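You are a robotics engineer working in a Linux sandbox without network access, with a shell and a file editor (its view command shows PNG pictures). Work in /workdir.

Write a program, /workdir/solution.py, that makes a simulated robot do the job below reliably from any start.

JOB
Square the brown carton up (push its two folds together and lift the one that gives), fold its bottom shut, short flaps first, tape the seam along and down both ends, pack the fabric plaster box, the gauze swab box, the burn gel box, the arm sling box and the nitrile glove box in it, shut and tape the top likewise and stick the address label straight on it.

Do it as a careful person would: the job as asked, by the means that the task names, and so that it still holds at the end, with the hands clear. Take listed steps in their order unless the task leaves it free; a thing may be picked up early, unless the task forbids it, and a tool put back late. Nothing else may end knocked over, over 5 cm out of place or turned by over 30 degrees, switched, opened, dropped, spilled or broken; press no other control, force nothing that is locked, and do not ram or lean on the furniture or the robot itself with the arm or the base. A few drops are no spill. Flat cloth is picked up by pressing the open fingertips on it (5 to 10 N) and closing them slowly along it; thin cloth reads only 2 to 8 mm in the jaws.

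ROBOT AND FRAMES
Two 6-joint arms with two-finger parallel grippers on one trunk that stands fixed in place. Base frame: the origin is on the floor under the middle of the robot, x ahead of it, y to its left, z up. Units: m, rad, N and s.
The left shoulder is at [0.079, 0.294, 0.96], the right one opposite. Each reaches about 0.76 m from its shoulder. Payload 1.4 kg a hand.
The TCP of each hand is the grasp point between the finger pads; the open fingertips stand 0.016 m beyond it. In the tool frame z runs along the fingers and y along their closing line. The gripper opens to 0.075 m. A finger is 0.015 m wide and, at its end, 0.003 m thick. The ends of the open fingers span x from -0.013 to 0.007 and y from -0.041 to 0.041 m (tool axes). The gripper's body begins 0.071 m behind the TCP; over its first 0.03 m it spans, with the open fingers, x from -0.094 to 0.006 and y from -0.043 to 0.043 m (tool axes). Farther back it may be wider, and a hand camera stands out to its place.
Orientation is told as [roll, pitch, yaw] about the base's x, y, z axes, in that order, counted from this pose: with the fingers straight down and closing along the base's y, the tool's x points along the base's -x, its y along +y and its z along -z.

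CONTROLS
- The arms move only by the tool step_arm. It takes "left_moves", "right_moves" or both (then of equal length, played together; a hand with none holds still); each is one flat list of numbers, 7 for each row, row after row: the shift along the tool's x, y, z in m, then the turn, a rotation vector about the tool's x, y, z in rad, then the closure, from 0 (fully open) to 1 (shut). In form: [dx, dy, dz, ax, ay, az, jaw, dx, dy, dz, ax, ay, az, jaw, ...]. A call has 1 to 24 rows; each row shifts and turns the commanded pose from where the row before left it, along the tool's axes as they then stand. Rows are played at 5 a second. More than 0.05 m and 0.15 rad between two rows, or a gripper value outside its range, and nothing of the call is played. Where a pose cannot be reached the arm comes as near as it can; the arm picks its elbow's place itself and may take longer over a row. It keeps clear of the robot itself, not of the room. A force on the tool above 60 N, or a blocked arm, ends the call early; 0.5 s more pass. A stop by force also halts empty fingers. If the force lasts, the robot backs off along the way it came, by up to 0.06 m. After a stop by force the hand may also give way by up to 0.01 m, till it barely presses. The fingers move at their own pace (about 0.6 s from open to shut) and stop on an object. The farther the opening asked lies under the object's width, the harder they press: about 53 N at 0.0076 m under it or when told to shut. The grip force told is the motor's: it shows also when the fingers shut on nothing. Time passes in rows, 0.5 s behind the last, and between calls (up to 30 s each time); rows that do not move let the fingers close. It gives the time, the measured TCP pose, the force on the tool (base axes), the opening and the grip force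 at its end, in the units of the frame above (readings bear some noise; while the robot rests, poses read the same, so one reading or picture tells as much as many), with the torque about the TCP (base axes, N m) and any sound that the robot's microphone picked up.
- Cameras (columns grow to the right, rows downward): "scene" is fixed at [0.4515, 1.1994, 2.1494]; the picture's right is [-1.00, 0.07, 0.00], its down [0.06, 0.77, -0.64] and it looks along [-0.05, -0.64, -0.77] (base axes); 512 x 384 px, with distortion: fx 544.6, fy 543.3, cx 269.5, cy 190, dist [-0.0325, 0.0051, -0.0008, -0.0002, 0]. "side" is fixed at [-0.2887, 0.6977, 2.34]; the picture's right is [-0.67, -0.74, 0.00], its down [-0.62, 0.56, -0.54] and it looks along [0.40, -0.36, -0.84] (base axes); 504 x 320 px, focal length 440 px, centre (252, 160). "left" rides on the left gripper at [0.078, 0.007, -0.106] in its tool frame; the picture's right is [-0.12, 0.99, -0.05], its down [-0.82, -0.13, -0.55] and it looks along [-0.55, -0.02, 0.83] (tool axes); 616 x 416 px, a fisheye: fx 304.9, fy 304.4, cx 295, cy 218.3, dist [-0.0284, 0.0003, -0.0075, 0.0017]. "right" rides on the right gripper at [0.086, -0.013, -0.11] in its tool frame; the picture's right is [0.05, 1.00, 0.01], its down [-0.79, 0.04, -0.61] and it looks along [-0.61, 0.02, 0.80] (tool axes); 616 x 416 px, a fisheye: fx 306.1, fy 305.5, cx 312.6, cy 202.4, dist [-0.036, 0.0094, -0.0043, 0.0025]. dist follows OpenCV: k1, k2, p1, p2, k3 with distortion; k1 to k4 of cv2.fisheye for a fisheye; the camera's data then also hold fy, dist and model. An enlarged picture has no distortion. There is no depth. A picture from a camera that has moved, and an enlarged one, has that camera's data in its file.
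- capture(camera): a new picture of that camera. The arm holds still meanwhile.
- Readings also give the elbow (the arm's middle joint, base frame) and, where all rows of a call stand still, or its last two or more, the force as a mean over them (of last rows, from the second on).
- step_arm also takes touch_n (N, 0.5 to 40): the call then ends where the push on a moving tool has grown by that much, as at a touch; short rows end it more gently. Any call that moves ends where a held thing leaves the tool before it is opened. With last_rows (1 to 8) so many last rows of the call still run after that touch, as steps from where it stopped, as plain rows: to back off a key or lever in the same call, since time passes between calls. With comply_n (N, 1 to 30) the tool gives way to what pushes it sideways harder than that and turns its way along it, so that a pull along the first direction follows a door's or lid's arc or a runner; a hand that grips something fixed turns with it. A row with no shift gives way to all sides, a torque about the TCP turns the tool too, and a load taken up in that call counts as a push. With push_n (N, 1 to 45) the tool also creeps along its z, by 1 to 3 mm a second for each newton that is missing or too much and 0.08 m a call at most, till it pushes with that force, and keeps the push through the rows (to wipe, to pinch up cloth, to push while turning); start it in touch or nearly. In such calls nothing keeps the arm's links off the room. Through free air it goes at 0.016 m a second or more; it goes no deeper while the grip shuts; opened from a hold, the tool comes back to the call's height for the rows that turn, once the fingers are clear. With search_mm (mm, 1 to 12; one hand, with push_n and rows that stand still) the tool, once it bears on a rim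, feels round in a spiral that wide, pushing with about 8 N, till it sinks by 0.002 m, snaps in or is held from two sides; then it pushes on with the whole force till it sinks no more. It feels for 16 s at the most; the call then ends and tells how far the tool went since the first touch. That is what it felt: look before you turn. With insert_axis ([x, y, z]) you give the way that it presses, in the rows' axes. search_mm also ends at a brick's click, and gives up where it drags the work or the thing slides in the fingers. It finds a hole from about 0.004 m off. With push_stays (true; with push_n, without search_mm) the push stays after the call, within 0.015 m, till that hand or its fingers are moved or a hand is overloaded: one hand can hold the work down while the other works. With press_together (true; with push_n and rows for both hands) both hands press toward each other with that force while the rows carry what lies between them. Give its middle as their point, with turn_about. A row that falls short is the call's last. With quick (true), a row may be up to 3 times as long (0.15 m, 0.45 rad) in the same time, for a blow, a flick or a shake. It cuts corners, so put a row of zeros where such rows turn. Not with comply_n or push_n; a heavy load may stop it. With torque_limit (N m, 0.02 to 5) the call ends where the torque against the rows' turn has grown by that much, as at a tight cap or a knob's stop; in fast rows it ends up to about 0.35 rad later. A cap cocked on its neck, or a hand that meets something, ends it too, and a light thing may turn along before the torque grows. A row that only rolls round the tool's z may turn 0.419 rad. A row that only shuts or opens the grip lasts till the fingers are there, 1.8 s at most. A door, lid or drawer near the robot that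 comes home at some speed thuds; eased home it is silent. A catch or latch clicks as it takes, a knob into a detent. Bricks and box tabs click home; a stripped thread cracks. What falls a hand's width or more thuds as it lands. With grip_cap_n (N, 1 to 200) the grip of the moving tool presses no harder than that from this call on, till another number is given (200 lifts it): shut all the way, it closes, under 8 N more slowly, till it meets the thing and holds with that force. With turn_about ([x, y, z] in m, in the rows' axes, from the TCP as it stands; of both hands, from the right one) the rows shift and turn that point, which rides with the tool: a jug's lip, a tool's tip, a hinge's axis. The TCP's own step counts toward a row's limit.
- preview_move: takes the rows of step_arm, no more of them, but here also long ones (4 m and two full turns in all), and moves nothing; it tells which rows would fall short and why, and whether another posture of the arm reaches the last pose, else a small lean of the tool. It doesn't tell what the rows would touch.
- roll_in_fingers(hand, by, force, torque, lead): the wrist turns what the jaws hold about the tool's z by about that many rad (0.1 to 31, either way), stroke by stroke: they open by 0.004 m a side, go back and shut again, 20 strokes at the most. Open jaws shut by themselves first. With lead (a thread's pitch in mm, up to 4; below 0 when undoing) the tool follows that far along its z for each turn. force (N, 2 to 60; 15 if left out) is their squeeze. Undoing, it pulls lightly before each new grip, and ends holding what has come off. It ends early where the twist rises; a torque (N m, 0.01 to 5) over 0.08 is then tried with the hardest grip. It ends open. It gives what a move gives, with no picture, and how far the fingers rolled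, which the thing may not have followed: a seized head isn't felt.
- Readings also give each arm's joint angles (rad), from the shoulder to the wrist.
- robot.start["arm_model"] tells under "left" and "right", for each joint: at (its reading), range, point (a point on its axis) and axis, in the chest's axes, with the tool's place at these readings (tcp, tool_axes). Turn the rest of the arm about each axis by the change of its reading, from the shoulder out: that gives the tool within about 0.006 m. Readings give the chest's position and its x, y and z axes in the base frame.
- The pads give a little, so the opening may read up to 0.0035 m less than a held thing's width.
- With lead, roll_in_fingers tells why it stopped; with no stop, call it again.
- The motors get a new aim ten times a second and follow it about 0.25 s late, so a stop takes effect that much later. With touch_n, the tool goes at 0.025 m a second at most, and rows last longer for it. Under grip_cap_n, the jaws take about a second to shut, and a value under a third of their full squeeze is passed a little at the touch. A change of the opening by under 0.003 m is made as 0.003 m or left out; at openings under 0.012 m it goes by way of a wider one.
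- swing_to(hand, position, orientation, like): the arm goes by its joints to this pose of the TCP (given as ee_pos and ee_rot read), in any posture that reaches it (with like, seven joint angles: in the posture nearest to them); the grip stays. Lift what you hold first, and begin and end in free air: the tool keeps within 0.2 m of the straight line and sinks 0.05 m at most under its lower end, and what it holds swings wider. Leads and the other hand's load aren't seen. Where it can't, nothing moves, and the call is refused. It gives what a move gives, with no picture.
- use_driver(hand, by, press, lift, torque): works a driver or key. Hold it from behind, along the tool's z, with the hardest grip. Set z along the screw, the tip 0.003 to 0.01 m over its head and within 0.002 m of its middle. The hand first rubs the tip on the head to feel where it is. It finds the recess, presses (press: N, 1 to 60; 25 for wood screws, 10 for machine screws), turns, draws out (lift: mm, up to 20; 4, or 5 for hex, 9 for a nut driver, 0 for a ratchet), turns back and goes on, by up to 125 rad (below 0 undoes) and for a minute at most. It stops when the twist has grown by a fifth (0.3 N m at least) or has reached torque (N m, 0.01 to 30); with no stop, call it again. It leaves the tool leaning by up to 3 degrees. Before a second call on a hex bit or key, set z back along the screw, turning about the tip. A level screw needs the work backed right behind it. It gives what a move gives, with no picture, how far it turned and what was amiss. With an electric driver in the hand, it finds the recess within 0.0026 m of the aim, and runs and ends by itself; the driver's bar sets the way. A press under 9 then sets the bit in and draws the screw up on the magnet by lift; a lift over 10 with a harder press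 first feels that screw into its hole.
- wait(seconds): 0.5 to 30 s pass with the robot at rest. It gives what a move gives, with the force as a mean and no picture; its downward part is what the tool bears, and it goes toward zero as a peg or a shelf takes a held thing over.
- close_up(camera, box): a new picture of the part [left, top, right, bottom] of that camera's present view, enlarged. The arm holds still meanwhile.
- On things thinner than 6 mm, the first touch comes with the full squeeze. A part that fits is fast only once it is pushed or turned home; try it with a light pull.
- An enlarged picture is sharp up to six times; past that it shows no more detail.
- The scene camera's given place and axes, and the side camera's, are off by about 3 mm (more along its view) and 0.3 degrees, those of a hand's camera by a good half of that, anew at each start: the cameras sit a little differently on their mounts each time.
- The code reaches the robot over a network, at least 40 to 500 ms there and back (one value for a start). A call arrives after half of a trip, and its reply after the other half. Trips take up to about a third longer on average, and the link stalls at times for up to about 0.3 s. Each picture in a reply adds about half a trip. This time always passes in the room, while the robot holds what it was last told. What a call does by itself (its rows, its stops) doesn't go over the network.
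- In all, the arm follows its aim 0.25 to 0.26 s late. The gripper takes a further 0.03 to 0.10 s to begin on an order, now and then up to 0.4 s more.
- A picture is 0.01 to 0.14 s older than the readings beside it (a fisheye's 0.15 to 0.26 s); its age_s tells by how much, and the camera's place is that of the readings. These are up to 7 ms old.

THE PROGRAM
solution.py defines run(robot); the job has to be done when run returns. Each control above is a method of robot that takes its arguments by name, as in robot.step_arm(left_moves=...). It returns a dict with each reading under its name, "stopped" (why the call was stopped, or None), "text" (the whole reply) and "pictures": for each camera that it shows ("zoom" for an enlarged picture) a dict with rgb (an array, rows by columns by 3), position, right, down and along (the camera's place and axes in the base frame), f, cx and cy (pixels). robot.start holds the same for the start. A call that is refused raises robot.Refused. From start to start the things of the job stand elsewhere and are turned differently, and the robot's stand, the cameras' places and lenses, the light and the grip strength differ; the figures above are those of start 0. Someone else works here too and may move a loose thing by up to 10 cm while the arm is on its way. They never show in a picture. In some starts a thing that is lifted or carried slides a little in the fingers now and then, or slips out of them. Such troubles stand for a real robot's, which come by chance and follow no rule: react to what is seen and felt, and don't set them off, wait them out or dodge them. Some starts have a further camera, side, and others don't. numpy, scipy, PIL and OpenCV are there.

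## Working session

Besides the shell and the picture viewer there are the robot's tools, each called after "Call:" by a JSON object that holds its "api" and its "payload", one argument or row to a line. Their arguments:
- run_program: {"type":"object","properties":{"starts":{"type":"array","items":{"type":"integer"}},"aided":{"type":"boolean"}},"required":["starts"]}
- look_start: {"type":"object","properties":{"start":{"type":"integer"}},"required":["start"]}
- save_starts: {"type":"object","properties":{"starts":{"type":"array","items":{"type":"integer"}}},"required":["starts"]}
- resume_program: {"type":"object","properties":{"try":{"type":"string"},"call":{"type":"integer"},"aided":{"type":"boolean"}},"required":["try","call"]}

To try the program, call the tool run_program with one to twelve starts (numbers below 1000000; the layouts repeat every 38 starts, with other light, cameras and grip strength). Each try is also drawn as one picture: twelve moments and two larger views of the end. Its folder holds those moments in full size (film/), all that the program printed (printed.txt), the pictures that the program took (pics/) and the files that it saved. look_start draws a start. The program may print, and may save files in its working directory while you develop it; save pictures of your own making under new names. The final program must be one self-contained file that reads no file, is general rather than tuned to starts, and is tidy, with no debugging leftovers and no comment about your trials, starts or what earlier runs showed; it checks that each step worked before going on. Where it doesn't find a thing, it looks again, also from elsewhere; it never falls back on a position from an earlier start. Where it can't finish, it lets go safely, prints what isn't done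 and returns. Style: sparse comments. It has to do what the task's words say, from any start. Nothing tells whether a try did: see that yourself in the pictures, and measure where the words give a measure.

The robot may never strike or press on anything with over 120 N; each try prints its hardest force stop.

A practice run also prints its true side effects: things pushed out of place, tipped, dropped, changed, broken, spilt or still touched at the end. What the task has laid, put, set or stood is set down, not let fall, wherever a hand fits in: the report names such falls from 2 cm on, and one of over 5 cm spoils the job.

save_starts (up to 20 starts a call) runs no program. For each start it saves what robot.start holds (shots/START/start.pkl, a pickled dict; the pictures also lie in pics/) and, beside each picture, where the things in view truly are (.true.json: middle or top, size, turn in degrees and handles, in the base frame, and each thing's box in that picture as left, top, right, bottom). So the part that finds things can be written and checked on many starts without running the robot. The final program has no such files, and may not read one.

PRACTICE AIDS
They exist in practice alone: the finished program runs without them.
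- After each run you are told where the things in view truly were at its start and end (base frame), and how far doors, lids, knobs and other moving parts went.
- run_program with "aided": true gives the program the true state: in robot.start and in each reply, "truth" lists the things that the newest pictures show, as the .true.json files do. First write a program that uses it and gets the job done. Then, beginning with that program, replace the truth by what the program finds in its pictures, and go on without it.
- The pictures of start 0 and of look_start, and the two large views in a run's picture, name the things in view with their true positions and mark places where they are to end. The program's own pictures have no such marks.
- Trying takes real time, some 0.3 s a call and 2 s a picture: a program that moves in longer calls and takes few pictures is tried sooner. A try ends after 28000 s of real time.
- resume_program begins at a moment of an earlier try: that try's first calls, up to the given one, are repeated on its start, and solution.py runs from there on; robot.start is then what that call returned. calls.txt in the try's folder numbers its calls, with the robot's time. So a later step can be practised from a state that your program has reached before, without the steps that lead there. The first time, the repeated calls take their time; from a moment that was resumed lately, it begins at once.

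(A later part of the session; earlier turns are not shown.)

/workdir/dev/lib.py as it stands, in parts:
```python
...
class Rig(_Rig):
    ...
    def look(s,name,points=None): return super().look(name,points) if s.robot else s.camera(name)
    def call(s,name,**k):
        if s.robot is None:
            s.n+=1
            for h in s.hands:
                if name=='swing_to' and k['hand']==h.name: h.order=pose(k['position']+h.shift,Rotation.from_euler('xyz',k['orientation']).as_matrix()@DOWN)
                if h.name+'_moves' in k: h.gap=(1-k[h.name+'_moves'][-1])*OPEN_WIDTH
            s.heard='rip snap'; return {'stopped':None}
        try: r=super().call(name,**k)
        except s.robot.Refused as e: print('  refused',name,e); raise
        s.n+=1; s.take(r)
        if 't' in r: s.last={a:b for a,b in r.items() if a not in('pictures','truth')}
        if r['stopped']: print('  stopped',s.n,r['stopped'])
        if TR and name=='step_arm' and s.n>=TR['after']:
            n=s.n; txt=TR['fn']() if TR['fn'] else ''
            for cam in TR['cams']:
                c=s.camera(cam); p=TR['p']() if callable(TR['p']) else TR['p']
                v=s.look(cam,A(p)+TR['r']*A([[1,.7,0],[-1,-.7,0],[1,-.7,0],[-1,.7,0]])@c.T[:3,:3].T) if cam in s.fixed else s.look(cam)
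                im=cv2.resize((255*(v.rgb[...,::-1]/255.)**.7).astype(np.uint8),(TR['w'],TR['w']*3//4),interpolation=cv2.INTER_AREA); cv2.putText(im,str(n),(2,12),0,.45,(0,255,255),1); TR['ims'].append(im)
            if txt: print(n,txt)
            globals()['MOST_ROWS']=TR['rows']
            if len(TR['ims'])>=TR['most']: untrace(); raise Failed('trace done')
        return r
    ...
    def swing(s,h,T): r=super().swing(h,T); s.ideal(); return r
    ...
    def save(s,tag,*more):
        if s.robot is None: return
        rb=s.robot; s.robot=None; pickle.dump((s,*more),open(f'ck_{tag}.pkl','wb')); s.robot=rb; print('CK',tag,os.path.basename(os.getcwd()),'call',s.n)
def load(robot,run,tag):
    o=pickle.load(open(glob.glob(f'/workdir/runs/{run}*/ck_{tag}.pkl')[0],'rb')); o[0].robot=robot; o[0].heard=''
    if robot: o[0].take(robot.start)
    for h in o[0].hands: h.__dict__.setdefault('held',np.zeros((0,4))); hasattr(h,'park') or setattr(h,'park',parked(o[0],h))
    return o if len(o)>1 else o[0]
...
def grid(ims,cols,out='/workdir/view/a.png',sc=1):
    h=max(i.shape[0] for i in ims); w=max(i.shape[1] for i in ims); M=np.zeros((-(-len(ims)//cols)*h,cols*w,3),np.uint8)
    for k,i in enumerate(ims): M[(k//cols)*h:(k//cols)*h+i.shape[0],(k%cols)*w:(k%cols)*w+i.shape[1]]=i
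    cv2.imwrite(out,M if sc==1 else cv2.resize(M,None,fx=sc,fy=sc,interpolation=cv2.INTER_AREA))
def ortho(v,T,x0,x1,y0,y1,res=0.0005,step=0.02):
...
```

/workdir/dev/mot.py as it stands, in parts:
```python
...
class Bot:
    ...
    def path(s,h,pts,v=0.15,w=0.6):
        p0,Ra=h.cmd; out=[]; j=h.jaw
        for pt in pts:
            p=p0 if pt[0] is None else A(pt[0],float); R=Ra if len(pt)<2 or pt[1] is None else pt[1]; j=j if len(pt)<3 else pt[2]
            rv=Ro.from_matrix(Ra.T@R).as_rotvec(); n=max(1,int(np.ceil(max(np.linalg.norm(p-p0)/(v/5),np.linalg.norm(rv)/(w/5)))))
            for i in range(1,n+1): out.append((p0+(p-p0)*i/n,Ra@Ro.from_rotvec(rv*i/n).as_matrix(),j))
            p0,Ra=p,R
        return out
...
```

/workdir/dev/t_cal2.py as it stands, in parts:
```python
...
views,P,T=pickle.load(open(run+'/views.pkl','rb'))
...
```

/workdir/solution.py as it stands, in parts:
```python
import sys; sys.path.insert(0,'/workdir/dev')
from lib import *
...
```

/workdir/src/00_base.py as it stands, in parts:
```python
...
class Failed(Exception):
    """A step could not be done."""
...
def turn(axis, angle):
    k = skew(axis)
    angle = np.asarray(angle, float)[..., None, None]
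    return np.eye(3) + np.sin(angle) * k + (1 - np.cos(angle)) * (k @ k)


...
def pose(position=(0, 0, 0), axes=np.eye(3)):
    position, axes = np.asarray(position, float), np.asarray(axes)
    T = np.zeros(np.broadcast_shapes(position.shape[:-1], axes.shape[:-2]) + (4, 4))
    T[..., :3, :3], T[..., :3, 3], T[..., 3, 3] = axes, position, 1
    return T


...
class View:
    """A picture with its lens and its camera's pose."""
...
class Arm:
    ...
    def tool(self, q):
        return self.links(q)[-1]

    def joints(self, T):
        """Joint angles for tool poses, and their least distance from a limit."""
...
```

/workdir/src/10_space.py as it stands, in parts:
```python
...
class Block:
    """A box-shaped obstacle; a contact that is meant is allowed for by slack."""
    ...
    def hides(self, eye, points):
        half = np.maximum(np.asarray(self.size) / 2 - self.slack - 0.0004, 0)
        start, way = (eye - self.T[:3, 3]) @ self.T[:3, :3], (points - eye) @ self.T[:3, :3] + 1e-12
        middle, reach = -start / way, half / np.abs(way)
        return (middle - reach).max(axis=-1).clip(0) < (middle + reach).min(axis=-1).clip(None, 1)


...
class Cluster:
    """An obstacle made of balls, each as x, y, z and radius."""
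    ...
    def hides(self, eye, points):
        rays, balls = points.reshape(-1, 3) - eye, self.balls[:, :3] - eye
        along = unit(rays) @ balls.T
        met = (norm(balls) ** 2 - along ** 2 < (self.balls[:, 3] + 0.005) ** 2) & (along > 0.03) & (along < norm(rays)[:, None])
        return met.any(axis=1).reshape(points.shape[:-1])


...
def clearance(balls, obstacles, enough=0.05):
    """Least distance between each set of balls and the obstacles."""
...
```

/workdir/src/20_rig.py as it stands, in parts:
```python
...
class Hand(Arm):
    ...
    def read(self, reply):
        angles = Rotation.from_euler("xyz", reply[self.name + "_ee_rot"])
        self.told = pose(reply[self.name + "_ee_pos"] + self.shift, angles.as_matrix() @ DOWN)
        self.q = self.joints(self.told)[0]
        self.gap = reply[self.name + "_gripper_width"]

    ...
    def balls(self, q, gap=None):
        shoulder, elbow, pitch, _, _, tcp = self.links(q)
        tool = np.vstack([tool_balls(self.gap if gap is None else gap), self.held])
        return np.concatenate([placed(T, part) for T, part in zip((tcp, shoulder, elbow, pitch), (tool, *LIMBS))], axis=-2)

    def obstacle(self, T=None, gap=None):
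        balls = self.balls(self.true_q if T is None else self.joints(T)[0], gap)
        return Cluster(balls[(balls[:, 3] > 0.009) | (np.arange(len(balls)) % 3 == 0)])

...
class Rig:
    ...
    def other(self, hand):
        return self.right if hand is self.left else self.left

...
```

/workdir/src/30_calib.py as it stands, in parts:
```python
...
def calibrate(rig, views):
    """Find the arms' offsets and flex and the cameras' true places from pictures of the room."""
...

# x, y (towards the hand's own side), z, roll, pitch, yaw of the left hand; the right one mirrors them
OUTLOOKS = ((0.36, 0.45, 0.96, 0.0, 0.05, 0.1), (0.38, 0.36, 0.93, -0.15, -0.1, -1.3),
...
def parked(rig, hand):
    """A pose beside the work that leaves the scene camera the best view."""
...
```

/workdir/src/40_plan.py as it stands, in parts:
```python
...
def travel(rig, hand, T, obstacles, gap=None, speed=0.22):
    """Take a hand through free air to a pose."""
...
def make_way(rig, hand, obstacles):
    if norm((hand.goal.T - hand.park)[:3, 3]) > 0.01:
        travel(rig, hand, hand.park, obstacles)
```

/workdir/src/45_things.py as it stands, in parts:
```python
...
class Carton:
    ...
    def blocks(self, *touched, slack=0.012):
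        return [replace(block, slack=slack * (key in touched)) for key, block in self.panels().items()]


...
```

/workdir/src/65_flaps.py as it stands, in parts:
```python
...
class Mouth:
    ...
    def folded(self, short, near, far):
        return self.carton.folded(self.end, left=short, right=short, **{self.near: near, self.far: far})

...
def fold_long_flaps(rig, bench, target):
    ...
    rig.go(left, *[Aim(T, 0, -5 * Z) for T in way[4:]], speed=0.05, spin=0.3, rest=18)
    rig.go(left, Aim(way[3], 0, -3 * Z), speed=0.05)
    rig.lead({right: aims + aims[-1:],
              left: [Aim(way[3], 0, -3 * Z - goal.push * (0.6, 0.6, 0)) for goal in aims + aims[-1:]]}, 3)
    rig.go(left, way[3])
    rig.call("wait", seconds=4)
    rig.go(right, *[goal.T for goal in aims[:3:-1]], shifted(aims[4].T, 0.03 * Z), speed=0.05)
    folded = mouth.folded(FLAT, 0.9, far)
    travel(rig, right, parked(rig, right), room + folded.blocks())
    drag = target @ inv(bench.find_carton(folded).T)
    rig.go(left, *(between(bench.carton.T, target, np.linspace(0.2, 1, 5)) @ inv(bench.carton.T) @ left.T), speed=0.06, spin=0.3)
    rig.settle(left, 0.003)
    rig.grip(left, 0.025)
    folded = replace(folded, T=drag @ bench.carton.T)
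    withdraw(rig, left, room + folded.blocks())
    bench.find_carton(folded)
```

Call:
{"api": "resume_program", "payload": {
  "try": "079_start30",
  "call": 825,
  "aided": true
}}

```text
start 30: the program ran to its end; ended at 1137 s after 31 calls; force stops 0; side effects: none; picture: runs/080_start30/film.png
truly, at the start (base frame, m): brown carton middle [0.361, -0.005, 0.746], turned -88.0 degrees; fabric plaster box middle [0.604, -0.515, 0.756], turned -148.0 degrees; brown carton inside top [0.317, -0.007, 0.823], turned -88.0 degrees; gauze swab box middle [0.336, 0.217, 0.762], turned -99.0 degrees; burn gel box middle [0.359, 0.325, 0.758], turned -162.0 degrees; arm sling box middle [0.453, 0.254, 0.758], turned -43.0 degrees; nitrile glove box middle [0.254, -0.473, 0.759], turned 69.0 degrees; address label middle [0.66, 0.171, 0.819], turned -98.0 degrees; red tape gun middle [0.393, -0.344, 0.773], turned -47.0 degrees; brown carton right bottom flap middle [0.282, -0.192, 0.748], turned to -0.0 degrees (shut 90.0, open 0.0); brown carton right wall middle [0.367, -0.19, 0.748], turned to 2.0 degrees (shut 90.0, open 0.0); brown carton back bottom flap middle [0.277, -0.157, 0.754], turned to 0.0 degrees (shut 90.0, open 0.0); brown carton back wall middle [0.366, -0.155, 0.754], turned to 178.0 degrees (shut 90.0, open 0.0); brown carton back top flap middle [0.455, -0.152, 0.754], turned to 0.0 degrees (shut 90.0, open 0.0)
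truly, at the end (base frame, m): brown carton middle [0.475, 0.005, 0.796], turned -56.0 degrees; address label middle [0.38, -0.06, 0.849], turned -146.0 degrees; brown carton left top flap middle [0.371, 0.023, 0.843], turned to 89.9 degrees (shut 90.0, open 0.0); brown carton back top flap middle [0.381, -0.062, 0.847], turned to 90.2 degrees (shut 90.0, open 0.0); brown carton left wall middle [0.349, 0.054, 0.796], turned to 88.5 degrees (shut 90.0, open 0.0); brown carton front top flap middle [0.443, -0.016, 0.847], turned to 90.1 degrees (shut 90.0, open 0.0); brown carton back wall middle [0.349, -0.083, 0.796], turned to 91.5 degrees (shut 90.0, open 0.0); brown carton right top flap middle [0.452, -0.101, 0.843], turned to 89.9 degrees (shut 90.0, open 0.0); brown carton right wall middle [0.474, -0.132, 0.796], turned to 88.5 degrees (shut 90.0, open 0.0); red tape gun middle [0.41, -0.439, 0.773], turned -68.0 degrees; carton leaflet middle [0.664, -0.105, 0.876], turned -96.0 degrees; label feeder middle [0.695, 0.166, 0.781], turned -98.0 degrees
truly, parts that move: brown carton right bottom flap turns from 90 (shut) to 0 (open) degrees: -0 at the start, -0 to -0 on the way, -0 at the end; brown carton right wall turns from 90 (shut) to 0 (open) degrees: 2 at the start, 2 to 88.5 on the way, 88.5 at the end; brown carton back bottom flap turns from 90 (shut) to 0 (open) degrees: 0 at the start, 0 to 0 on the way, 0 at the end; brown carton back wall turns from 90 (shut) to 0 (open) degrees: 178 at the start, 91.5 to 178 on the way, 91.5 at the end; brown carton back top flap turns from 90 (shut) to 0 (open) degrees: 0 at the start, 0 to 90.3 on the way, 90.2 at the end; brown carton right top flap turns from 90 (shut) to 0 (open) degrees: 89.9 at the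 start, 89.9 to 89.9 on the way, 89.9 at the end; brown carton front top flap turns from 90 (shut) to 0 (open) degrees: 90.1 at the start, 90.1 to 90.1 on the way, 90.1 at the end; brown carton left top flap turns from 90 (shut) to 0 (open) degrees: 89.9 at the start, 89.9 to 89.9 on the way, 89.9 at the end
[-0.005 -0.003  0.001  0.003] 0.49089158 0.05645108222961426
left z[ 0.6 -0.8 -0.3] J6:0.50 o22/b75:77 | z[ 0.6 -0.8 -0.3] J4:0.38 o22/b36:2
831 [0.407, -0.101, 0.903] -144.0 30 [0.881, 0.926] [ 1.065 -1.456 -0.861] [-0.403  0.552  2.173] [2 1 2]
833 [0.406, -0.1, 0.873] -144.0 30 [0.85, 0.895] [ 0.091 -0.578 -0.272] [-0.403  0.552  2.173] [3 0 3]
835 [0.402, -0.095, 0.862] -144.0 16 [0.848, 0.875] [ 0.134 -0.51  -0.215] [-0.403  0.552  2.173] [2 0 3]
837 [0.4, -0.092, 0.854] -144.0 1 [0.848, 0.861] [ 0.102 -0.574 -0.104] [-0.403  0.552  2.173] [ 2  1 -1]
CK laid 080_start30 call 837
0.22006353039698986 [ 0.369  0.213 -0.905]
845 [0.4, -0.091, 0.854] -144.0 0 [0.848, 0.86] [-0.039 -0.594 -0.028] [-2.454 -1.018  9.465] [3 1 1]
848 [0.399, -0.091, 0.85] -144.0 0 [0.848, 0.853] [ 1.191 -1.569 -0.047] [-2.421 -0.956  9.412] [ 1  1 -3]
850 [0.399, -0.09, 0.849] -144.0 0 [0.848, 0.851] [-0.966  0.687  0.261] [-2.421 -0.956  9.412] [2 0 0]
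853 [0.383, -0.061, 0.849] -146.0 0 [0.848, 0.851] [ 0.76  -0.526 -0.315] [ 0.53  -2.553  8.098] [ 0 -2  1]
856 [0.38, -0.06, 0.849] -146.0 0 [0.848, 0.851] [ 0.76  -0.526 -0.315] [-0.368  0.684  3.189] [ 0 -2  1]
```

View /workdir/view/a.png

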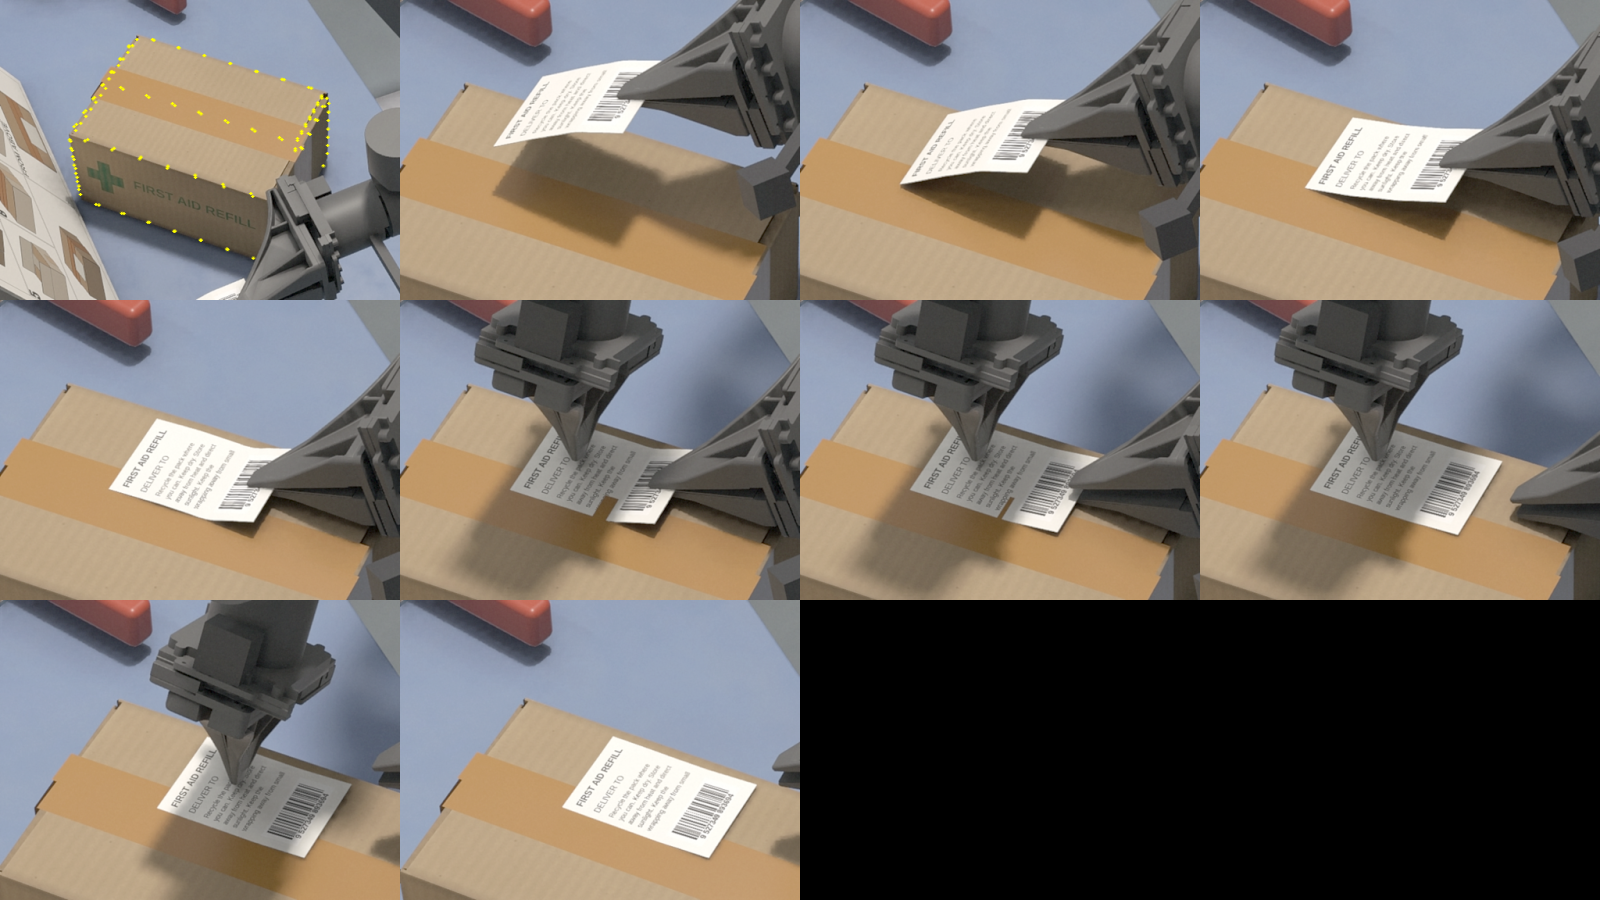

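```bash
cd /workdir && cp solution.py dev/x_label.py
python3 - <<'E'
import sys; sys.path.insert(0,'/workdir/dev')
from lib import *
ims=[]
for st in range(38):
    s=pickle.load(open(f'shots/{st}/start.pkl','rb')); v=View('scene',s['pictures']['scene'])
    im=ortho(v,pose((0,0,.74),turn(Z,-np.pi/2)),-.95,.95,0.0,1.15,res=.008,step=0); cv2.putText(im,str(st),(2,12),0,.45,(0,255,255),1); ims.append(im)
grid(ims,6)
o=pickle.load(open('runs/031_start0/ck_cal.pkl','rb')); print([type(x) for x in o])
E
```

```text
[<class 'lib.Rig'>]
```

View /workdir/view/a.png

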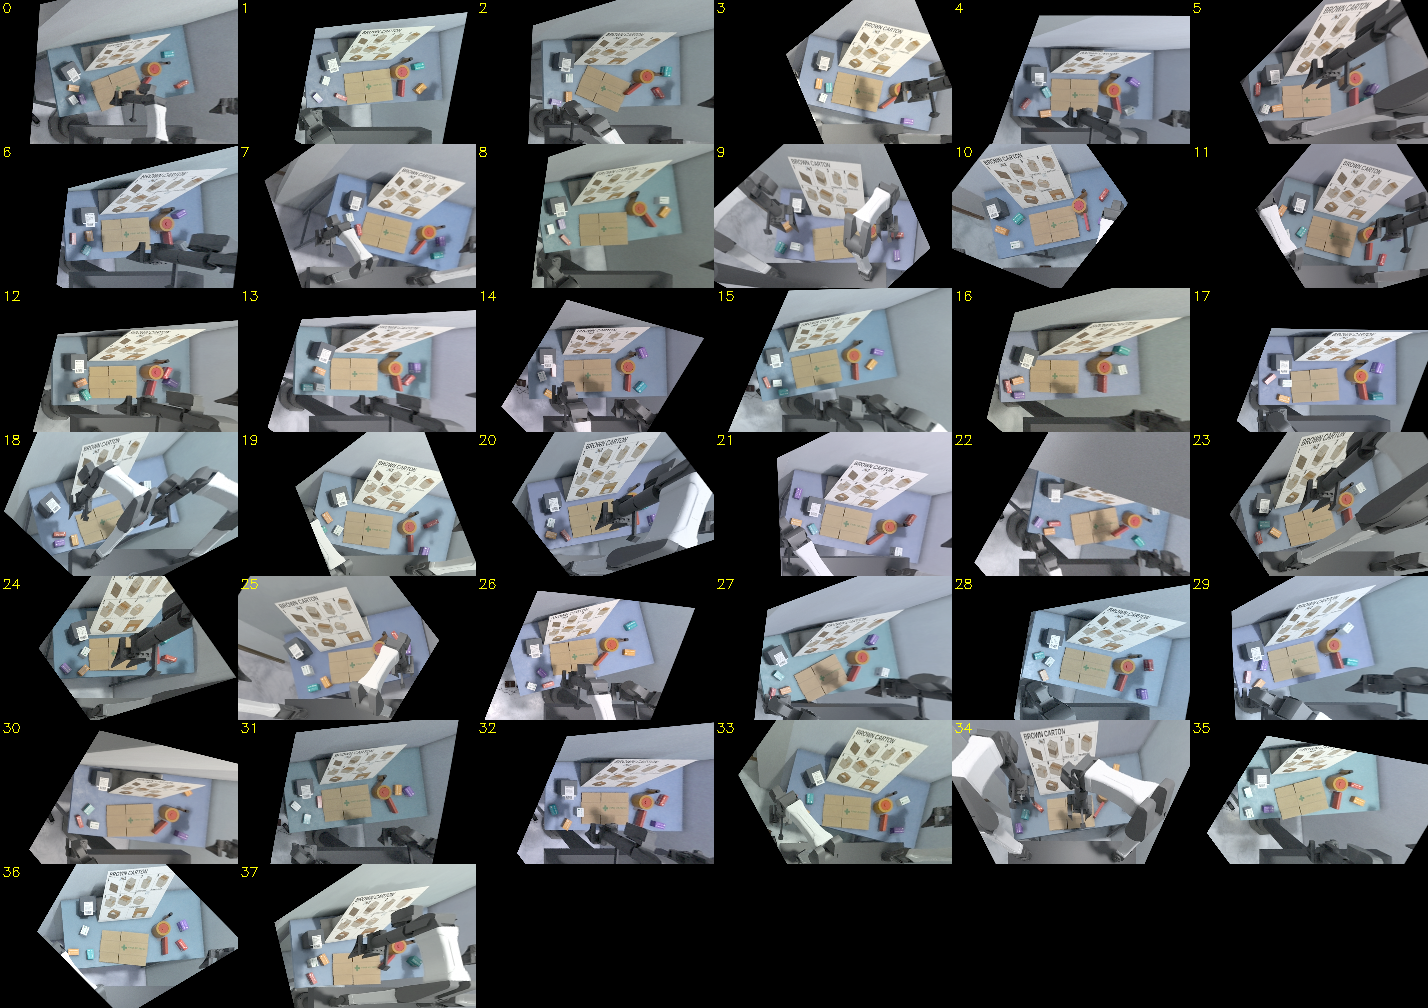

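```bash
cd /workdir && cat dev/t_survey.py | head -30; cat dev/t_cal2.py | head -40; python3 - <<'E'
import sys; sys.path.insert(0,'/workdir/dev')
from lib import *
class F: pass
for st in (16,18,26,9,15):
    r=F(); r.start=pickle.load(open(f'shots/{st}/start.pkl','rb')); b=Rig(r); print(st,b.right.T[:3,3],b.left.T[:3,3],(b.right.balls(b.right.q)@(0,1,0,-1)).min())
h=b.right
O=((0.34, 0.33, 0.96, 0.45, 0.05, 0.1), (0.38, 0.26, 0.93, -0.15, -0.1, -1.3),)+OUTLOOKS[2:]
last=h.joints(pose((0.06,-.3,0),turn(Z,-.2))@pose((.17,0,1.0),turn(Y,-.25)@DOWN))[0]
for x,y,z,roll,pitch,yaw in O:
    axes=Rotation.from_euler("xyz",(roll*h.side,pitch,yaw*h.side)).as_matrix()@DOWN; q,m=h.joints(pose((x,y*h.side,z),axes))
    B=h.balls(np.linspace(last,q,10)); last=q; C=h.tool(q)@h.mount
    print(q.round(2),m.round(2),(B@(0,1,0,-1)).min().round(3),(B@(1,0,0,1)).max().round(3),C[:3,3].round(2),C[:3,2].round(2))
E
```

```text
import sys; sys.path.insert(0,'/workdir/dev')
from lib import *
def run(robot):
    b=Rig(robot); views,points=survey(b)
    pickle.dump((views,points),open('views.pkl','wb')); b.save('cal')
from lib import *
run=sys.argv[1]; n=run.split('start')[1]
views,P,T=pickle.load(open(run+'/views.pkl','rb'))
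class R: start=pickle.load(open(f'/workdir/shots/{n}/start.pkl','rb'))
print(R.start['chest axes'],R.start['chest position'],R.start['arm_model']['left']['point'][:2])
rig=Rig(R)
for v in views: v.T=v.told
idx=A([0 if v.name=='scene' else 1 if v.name=='side' else i-6 for i,v in enumerate(views)])
sig=np.r_[[0.003]*3,[0.005]*3,[0.003]*3,[0.005]*3,np.tile([0.03]*3+[0.2]*3,idx.max()-1)]
T0=A([v.told for v in views])
def po(x):
    x=x.reshape(x.shape[:-1]+(-1,6))[...,idx,:]; return T0@pose(x[...,:3],turn(unit(x[...,3:]),norm(x[...,3:])))
x,P=adjust(views,po,sig); print(x[:12])
np.set_printoptions(precision=1)
for v,Tn in zip(views,po(x)):
    if v.name in('left','right'):
        h=getattr(rig,v.name); Tt=Tn@inv(h.mount); print(v.name,v.q,np.degrees(h.joints(Tt)[0]-v.q),(Tt-h.tool(v.q))[:3,3]*1000,(h.tool(v.q)@h.mount-v.told)[:3,3]*1000)
16 [0.27  0.033 0.958] [0.17  0.531 1.014] -0.2914175595704223
18 [0.269 0.028 0.955] [0.316 0.459 0.956] -0.2934691588788726
26 [0.268 0.041 0.942] [0.335 0.328 0.944] -0.28989241326455856
9 [ 0.273 -0.448  0.96 ] [0.306 0.128 0.988] -0.5202186384671645
15 [0.27  0.005 0.945] [0.276 0.284 1.016] -0.2999196612063039
[0.11 0.31 1.62 1.36 0.43 0.23] 0.18 -0.41 0.508 [ 0.27 -0.29  1.07] [ 0.58 -0.31 -0.75]
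[ 0.17  0.36  1.59  1.29 -0.15 -1.15] 0.25 -0.385 0.521 [ 0.38 -0.35  1.03] [-0.01  0.74 -0.67]
[-0.02 -0.13  1.98  1.1  -0.47  0.21] 0.44 -0.385 0.521 [ 0.2  -0.27  1.07] [ 0.78  0.3  -0.55]
[ 0.28  0.08  1.81  0.68  0.09 -0.36] 0.85 -0.348 0.503 [ 0.33 -0.28  1.04] [ 0.8   0.49 -0.35]
[ 0.38  0.25  1.8   0.68 -0.06  1.18] 0.85 -0.34 0.503 [ 0.32 -0.07  1.02] [ 0.77 -0.24 -0.6 ]
[ 0.64  0.5   1.21  1.17 -0.07  0.53] 0.37 -0.332 0.504 [ 0.28 -0.06  1.07] [ 0.75  0.32 -0.58]
[ 0.86  0.47  1.51  0.5  -0.06  0.99] 1.01 -0.311 0.488 [0.25 0.07 1.01] [ 0.87  0.34 -0.36]
[ 0.91  0.18  1.92  0.65  0.22 -0.59] 0.88 -0.319 0.432 [ 0.29 -0.15  1.01] [ 0.26  0.76 -0.59]
[0.59 0.27 1.74 1.25 0.07 0.29] 0.28 -0.323 0.43 [ 0.22 -0.17  1.05] [ 0.54  0.18 -0.82]
```

```bash
cd /workdir && python3 - <<'E'
p='src/30_calib.py'; s=open(p).read()
i=s.index('# x, y (towards')
s=s[:i].rstrip()+'\n'
open(p,'w').write(s)
open('src/42_survey.py','w').write('''

# ---------------------------------------------------------------- looking around

# x, y (towards the hand's own side), z, roll, pitch, yaw of the left hand; the right one mirrors them
OUTLOOKS = ((0.34, 0.33, 0.96, 0.5, 0.05, 0.25), (0.38, 0.30, 0.93, -0.15, -0.1, -1.3),
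            (0.30, 0.22, 0.99, -0.5, -0.1, 0.2), (0.42, 0.22, 0.98, 0.3, -0.5, -0.7),
            (0.38, 0.25, 0.93, -0.1, 0.0, 1.2), (0.38, 0.02, 0.98, -0.2, -0.2, -0.1),
            (0.36, -0.10, 0.95, -0.6, -0.3, 0.2), (0.33, 0.05, 0.92, 0.4, -0.2, -1.5),
            (0.28, 0.15, 0.93, 0.1, 0.1, -0.3))
NEAREST_WALL = Block(pose((0.5, -0.95, 1)), (3, 1, 2))


def choose_parking(rig, walls):
    """Poses beside the work that leave the scene camera the best view."""
    work = np.array(list(product(np.linspace(0.28, 0.62, 5), np.linspace(-0.5, 0.5, 11), (0.8,))))
    stands = np.array(list(product((1.0, 1.4, 0.6, 1.8, 0.2), (0.24, 0.16))))
    for hand in rig.hands:
        poses = np.array([pose((0.06, 0.3 * hand.side, 0), turn(Z, bearing * hand.side)) @ pose((out, 0, 1.0), turn(Y, -0.25) @ DOWN)
                          for bearing, out in stands])
        balls = hand.balls(hand.joints(poses)[0], OPEN_WIDTH)
        hidden = [Cluster(own).hides(rig.fixed["scene"].T[:3, 3], work) @ (1 + 2 * (np.abs(work[:, 1]) < 0.25)) for own in balls]
        hand.park = poses[np.argmin(hidden + np.arange(len(poses)) - 1e4 * clearance(balls, walls, 0.035))]


def survey(rig):
    """Look at the bench from many sides and calibrate. Returns the views and the points found in them."""
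    choose_parking(rig, [NEAREST_WALL])
    for hand in rig.hands:
        rig.swing(hand, hand.park)
    views = []
    for name in rig.fixed:
        views.append(rig.look(name))
        for y in (-0.35, 0, 0.35):
            views.append(rig.look(name, Block(pose((0.5, y, 0.8)), vec(0.5, 0.4, 0)).corners))
    for hand in rig.hands:
        lags = []
        for x, y, z, roll, pitch, yaw in OUTLOOKS:
            axes = Rotation.from_euler("xyz", (roll * hand.side, pitch, yaw * hand.side)).as_matrix() @ DOWN
            T = pose((x, y * hand.side, z), axes)
            if rig.swing(hand, hand.tool(hand.joints(T)[0] + 0.03 * vec(1, 1, -1, 1, 1, 1) * (-1) ** len(lags))):
                rig.go(hand, T, speed=0.03, rest=2)
                views.append(rig.look(hand.name))
                views[-1].q = hand.q
                lags.append((hand.joints(hand.order)[0] - hand.q) * hand.heading)
        if len(lags) < 4:
            raise Failed("the %s arm cannot look around" % hand.name)
        hand.stiction = np.clip(np.mean(lags, axis=0), 0.4 * STICTION, 2 * STICTION)
        rig.swing(hand, hand.park)
    views = [view for view in views if view]
    return views, calibrate(rig, views)
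''')
p='dev/lib.py'; s=open(p).read()
s=s.replace("; hasattr(h,'park') or setattr(h,'park',parked(o[0],h))","\n    if not hasattr(h,'park'): choose_parking(o[0],[])")
open(p,'w').write(s)
p='src/65_flaps.py'; s=open(p).read()
s=s.replace("travel(rig, right, parked(rig, right), room + folded.blocks())","make_way(rig, right, room + folded.blocks())")
open(p,'w').write(s)
E
cat > solution.py <<'E'
import sys; sys.path.insert(0,'/workdir/dev')
from lib import *
def run(robot):
    b=Rig(robot); t=time.process_time(); views,points=survey(b)
    pickle.dump((views,points),open('views.pkl','wb')); b.save('cal'); print(len(points),round(time.process_time()-t))
E
python3 - <<'E'
import sys; sys.path.insert(0,'/workdir/dev')
from lib import *
class F: pass
out=[]
for st in range(38):
    r=F(); r.start=pickle.load(open(f'shots/{st}/start.pkl','rb')); b=Rig(r); choose_parking(b,[NEAREST_WALL]); out.append('%d:%.1f/%.1f'%(st,*[h.joints(h.park)[0][0] for h in b.hands]))
print(*out)
for h in b.hands:
  last=h.joints(h.park)[0]; o=b.other(h)
  for x,y,z,roll,pitch,yaw in OUTLOOKS:
    axes=Rotation.from_euler("xyz",(roll*h.side,pitch,yaw*h.side)).as_matrix()@DOWN; q,m=h.joints(pose((x,y*h.side,z),axes))
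    B=h.balls(np.linspace(last,q,10)); last=q; C=h.tool(q)@h.mount
    print(m.round(2),(B@(0,1,0,-1)).min().round(3),(B@(1,0,0,1)).max().round(3),clearance(B,[o.obstacle(o.park)],.2).min().round(3),end=' | ')
E
```

```text
0:1.0/-0.2 1:1.0/-0.2 2:1.0/-0.2 3:1.0/-0.2 4:1.0/-0.2 5:1.8/-0.2 6:1.0/-0.2 7:1.0/-0.2 8:1.0/-0.2 9:1.0/-0.2 10:1.0/-0.2 11:1.4/-0.2 12:1.0/-0.2 13:1.0/-0.2 14:1.0/-0.2 15:1.0/-0.2 16:1.0/-0.2 17:1.0/-0.2 18:1.8/-0.2 19:1.0/-0.2 20:1.4/-0.2 21:1.0/-0.2 22:1.0/-0.2 23:1.8/-0.2 24:1.4/-0.2 25:1.0/-0.2 26:1.0/-0.2 27:1.0/-0.2 28:1.0/-0.2 29:1.0/-0.2 30:1.0/-0.2 31:1.0/-0.2 32:1.0/-0.2 33:1.4/-0.2 34:1.0/-0.2 35:1.0/-0.2 36:1.0/-0.2 37:1.4/-0.2
0.09 0.222 0.518 0.2 | 0.24 0.2 0.522 0.2 | 0.44 0.177 0.522 0.2 | 0.86 0.122 0.483 0.2 | 0.5 0.122 0.491 0.2 | 0.37 -0.037 0.519 0.2 | 1.06 -0.143 0.488 0.173 | 0.88 -0.143 0.432 0.173 | 0.28 -0.058 0.43 0.2 | 0.09 -0.41 0.518 0.2 | 0.24 -0.425 0.522 0.2 | 0.44 -0.425 0.522 0.2 | 0.86 -0.348 0.483 0.2 | 0.5 -0.363 0.491 0.2 | 0.37 -0.363 0.519 0.2 | 1.06 -0.311 0.488 0.2 | 0.88 -0.319 0.432 0.2 | 0.28 -0.323 0.43 0.2 | 
```

```bash
cd /workdir && sed -i 's/(0.34, 0.33, 0.96, 0.5, 0.05, 0.25)/(0.34, 0.33, 0.96, 0.5, -0.03, 0.2)/' src/42_survey.py
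```

```text
(no output)
```

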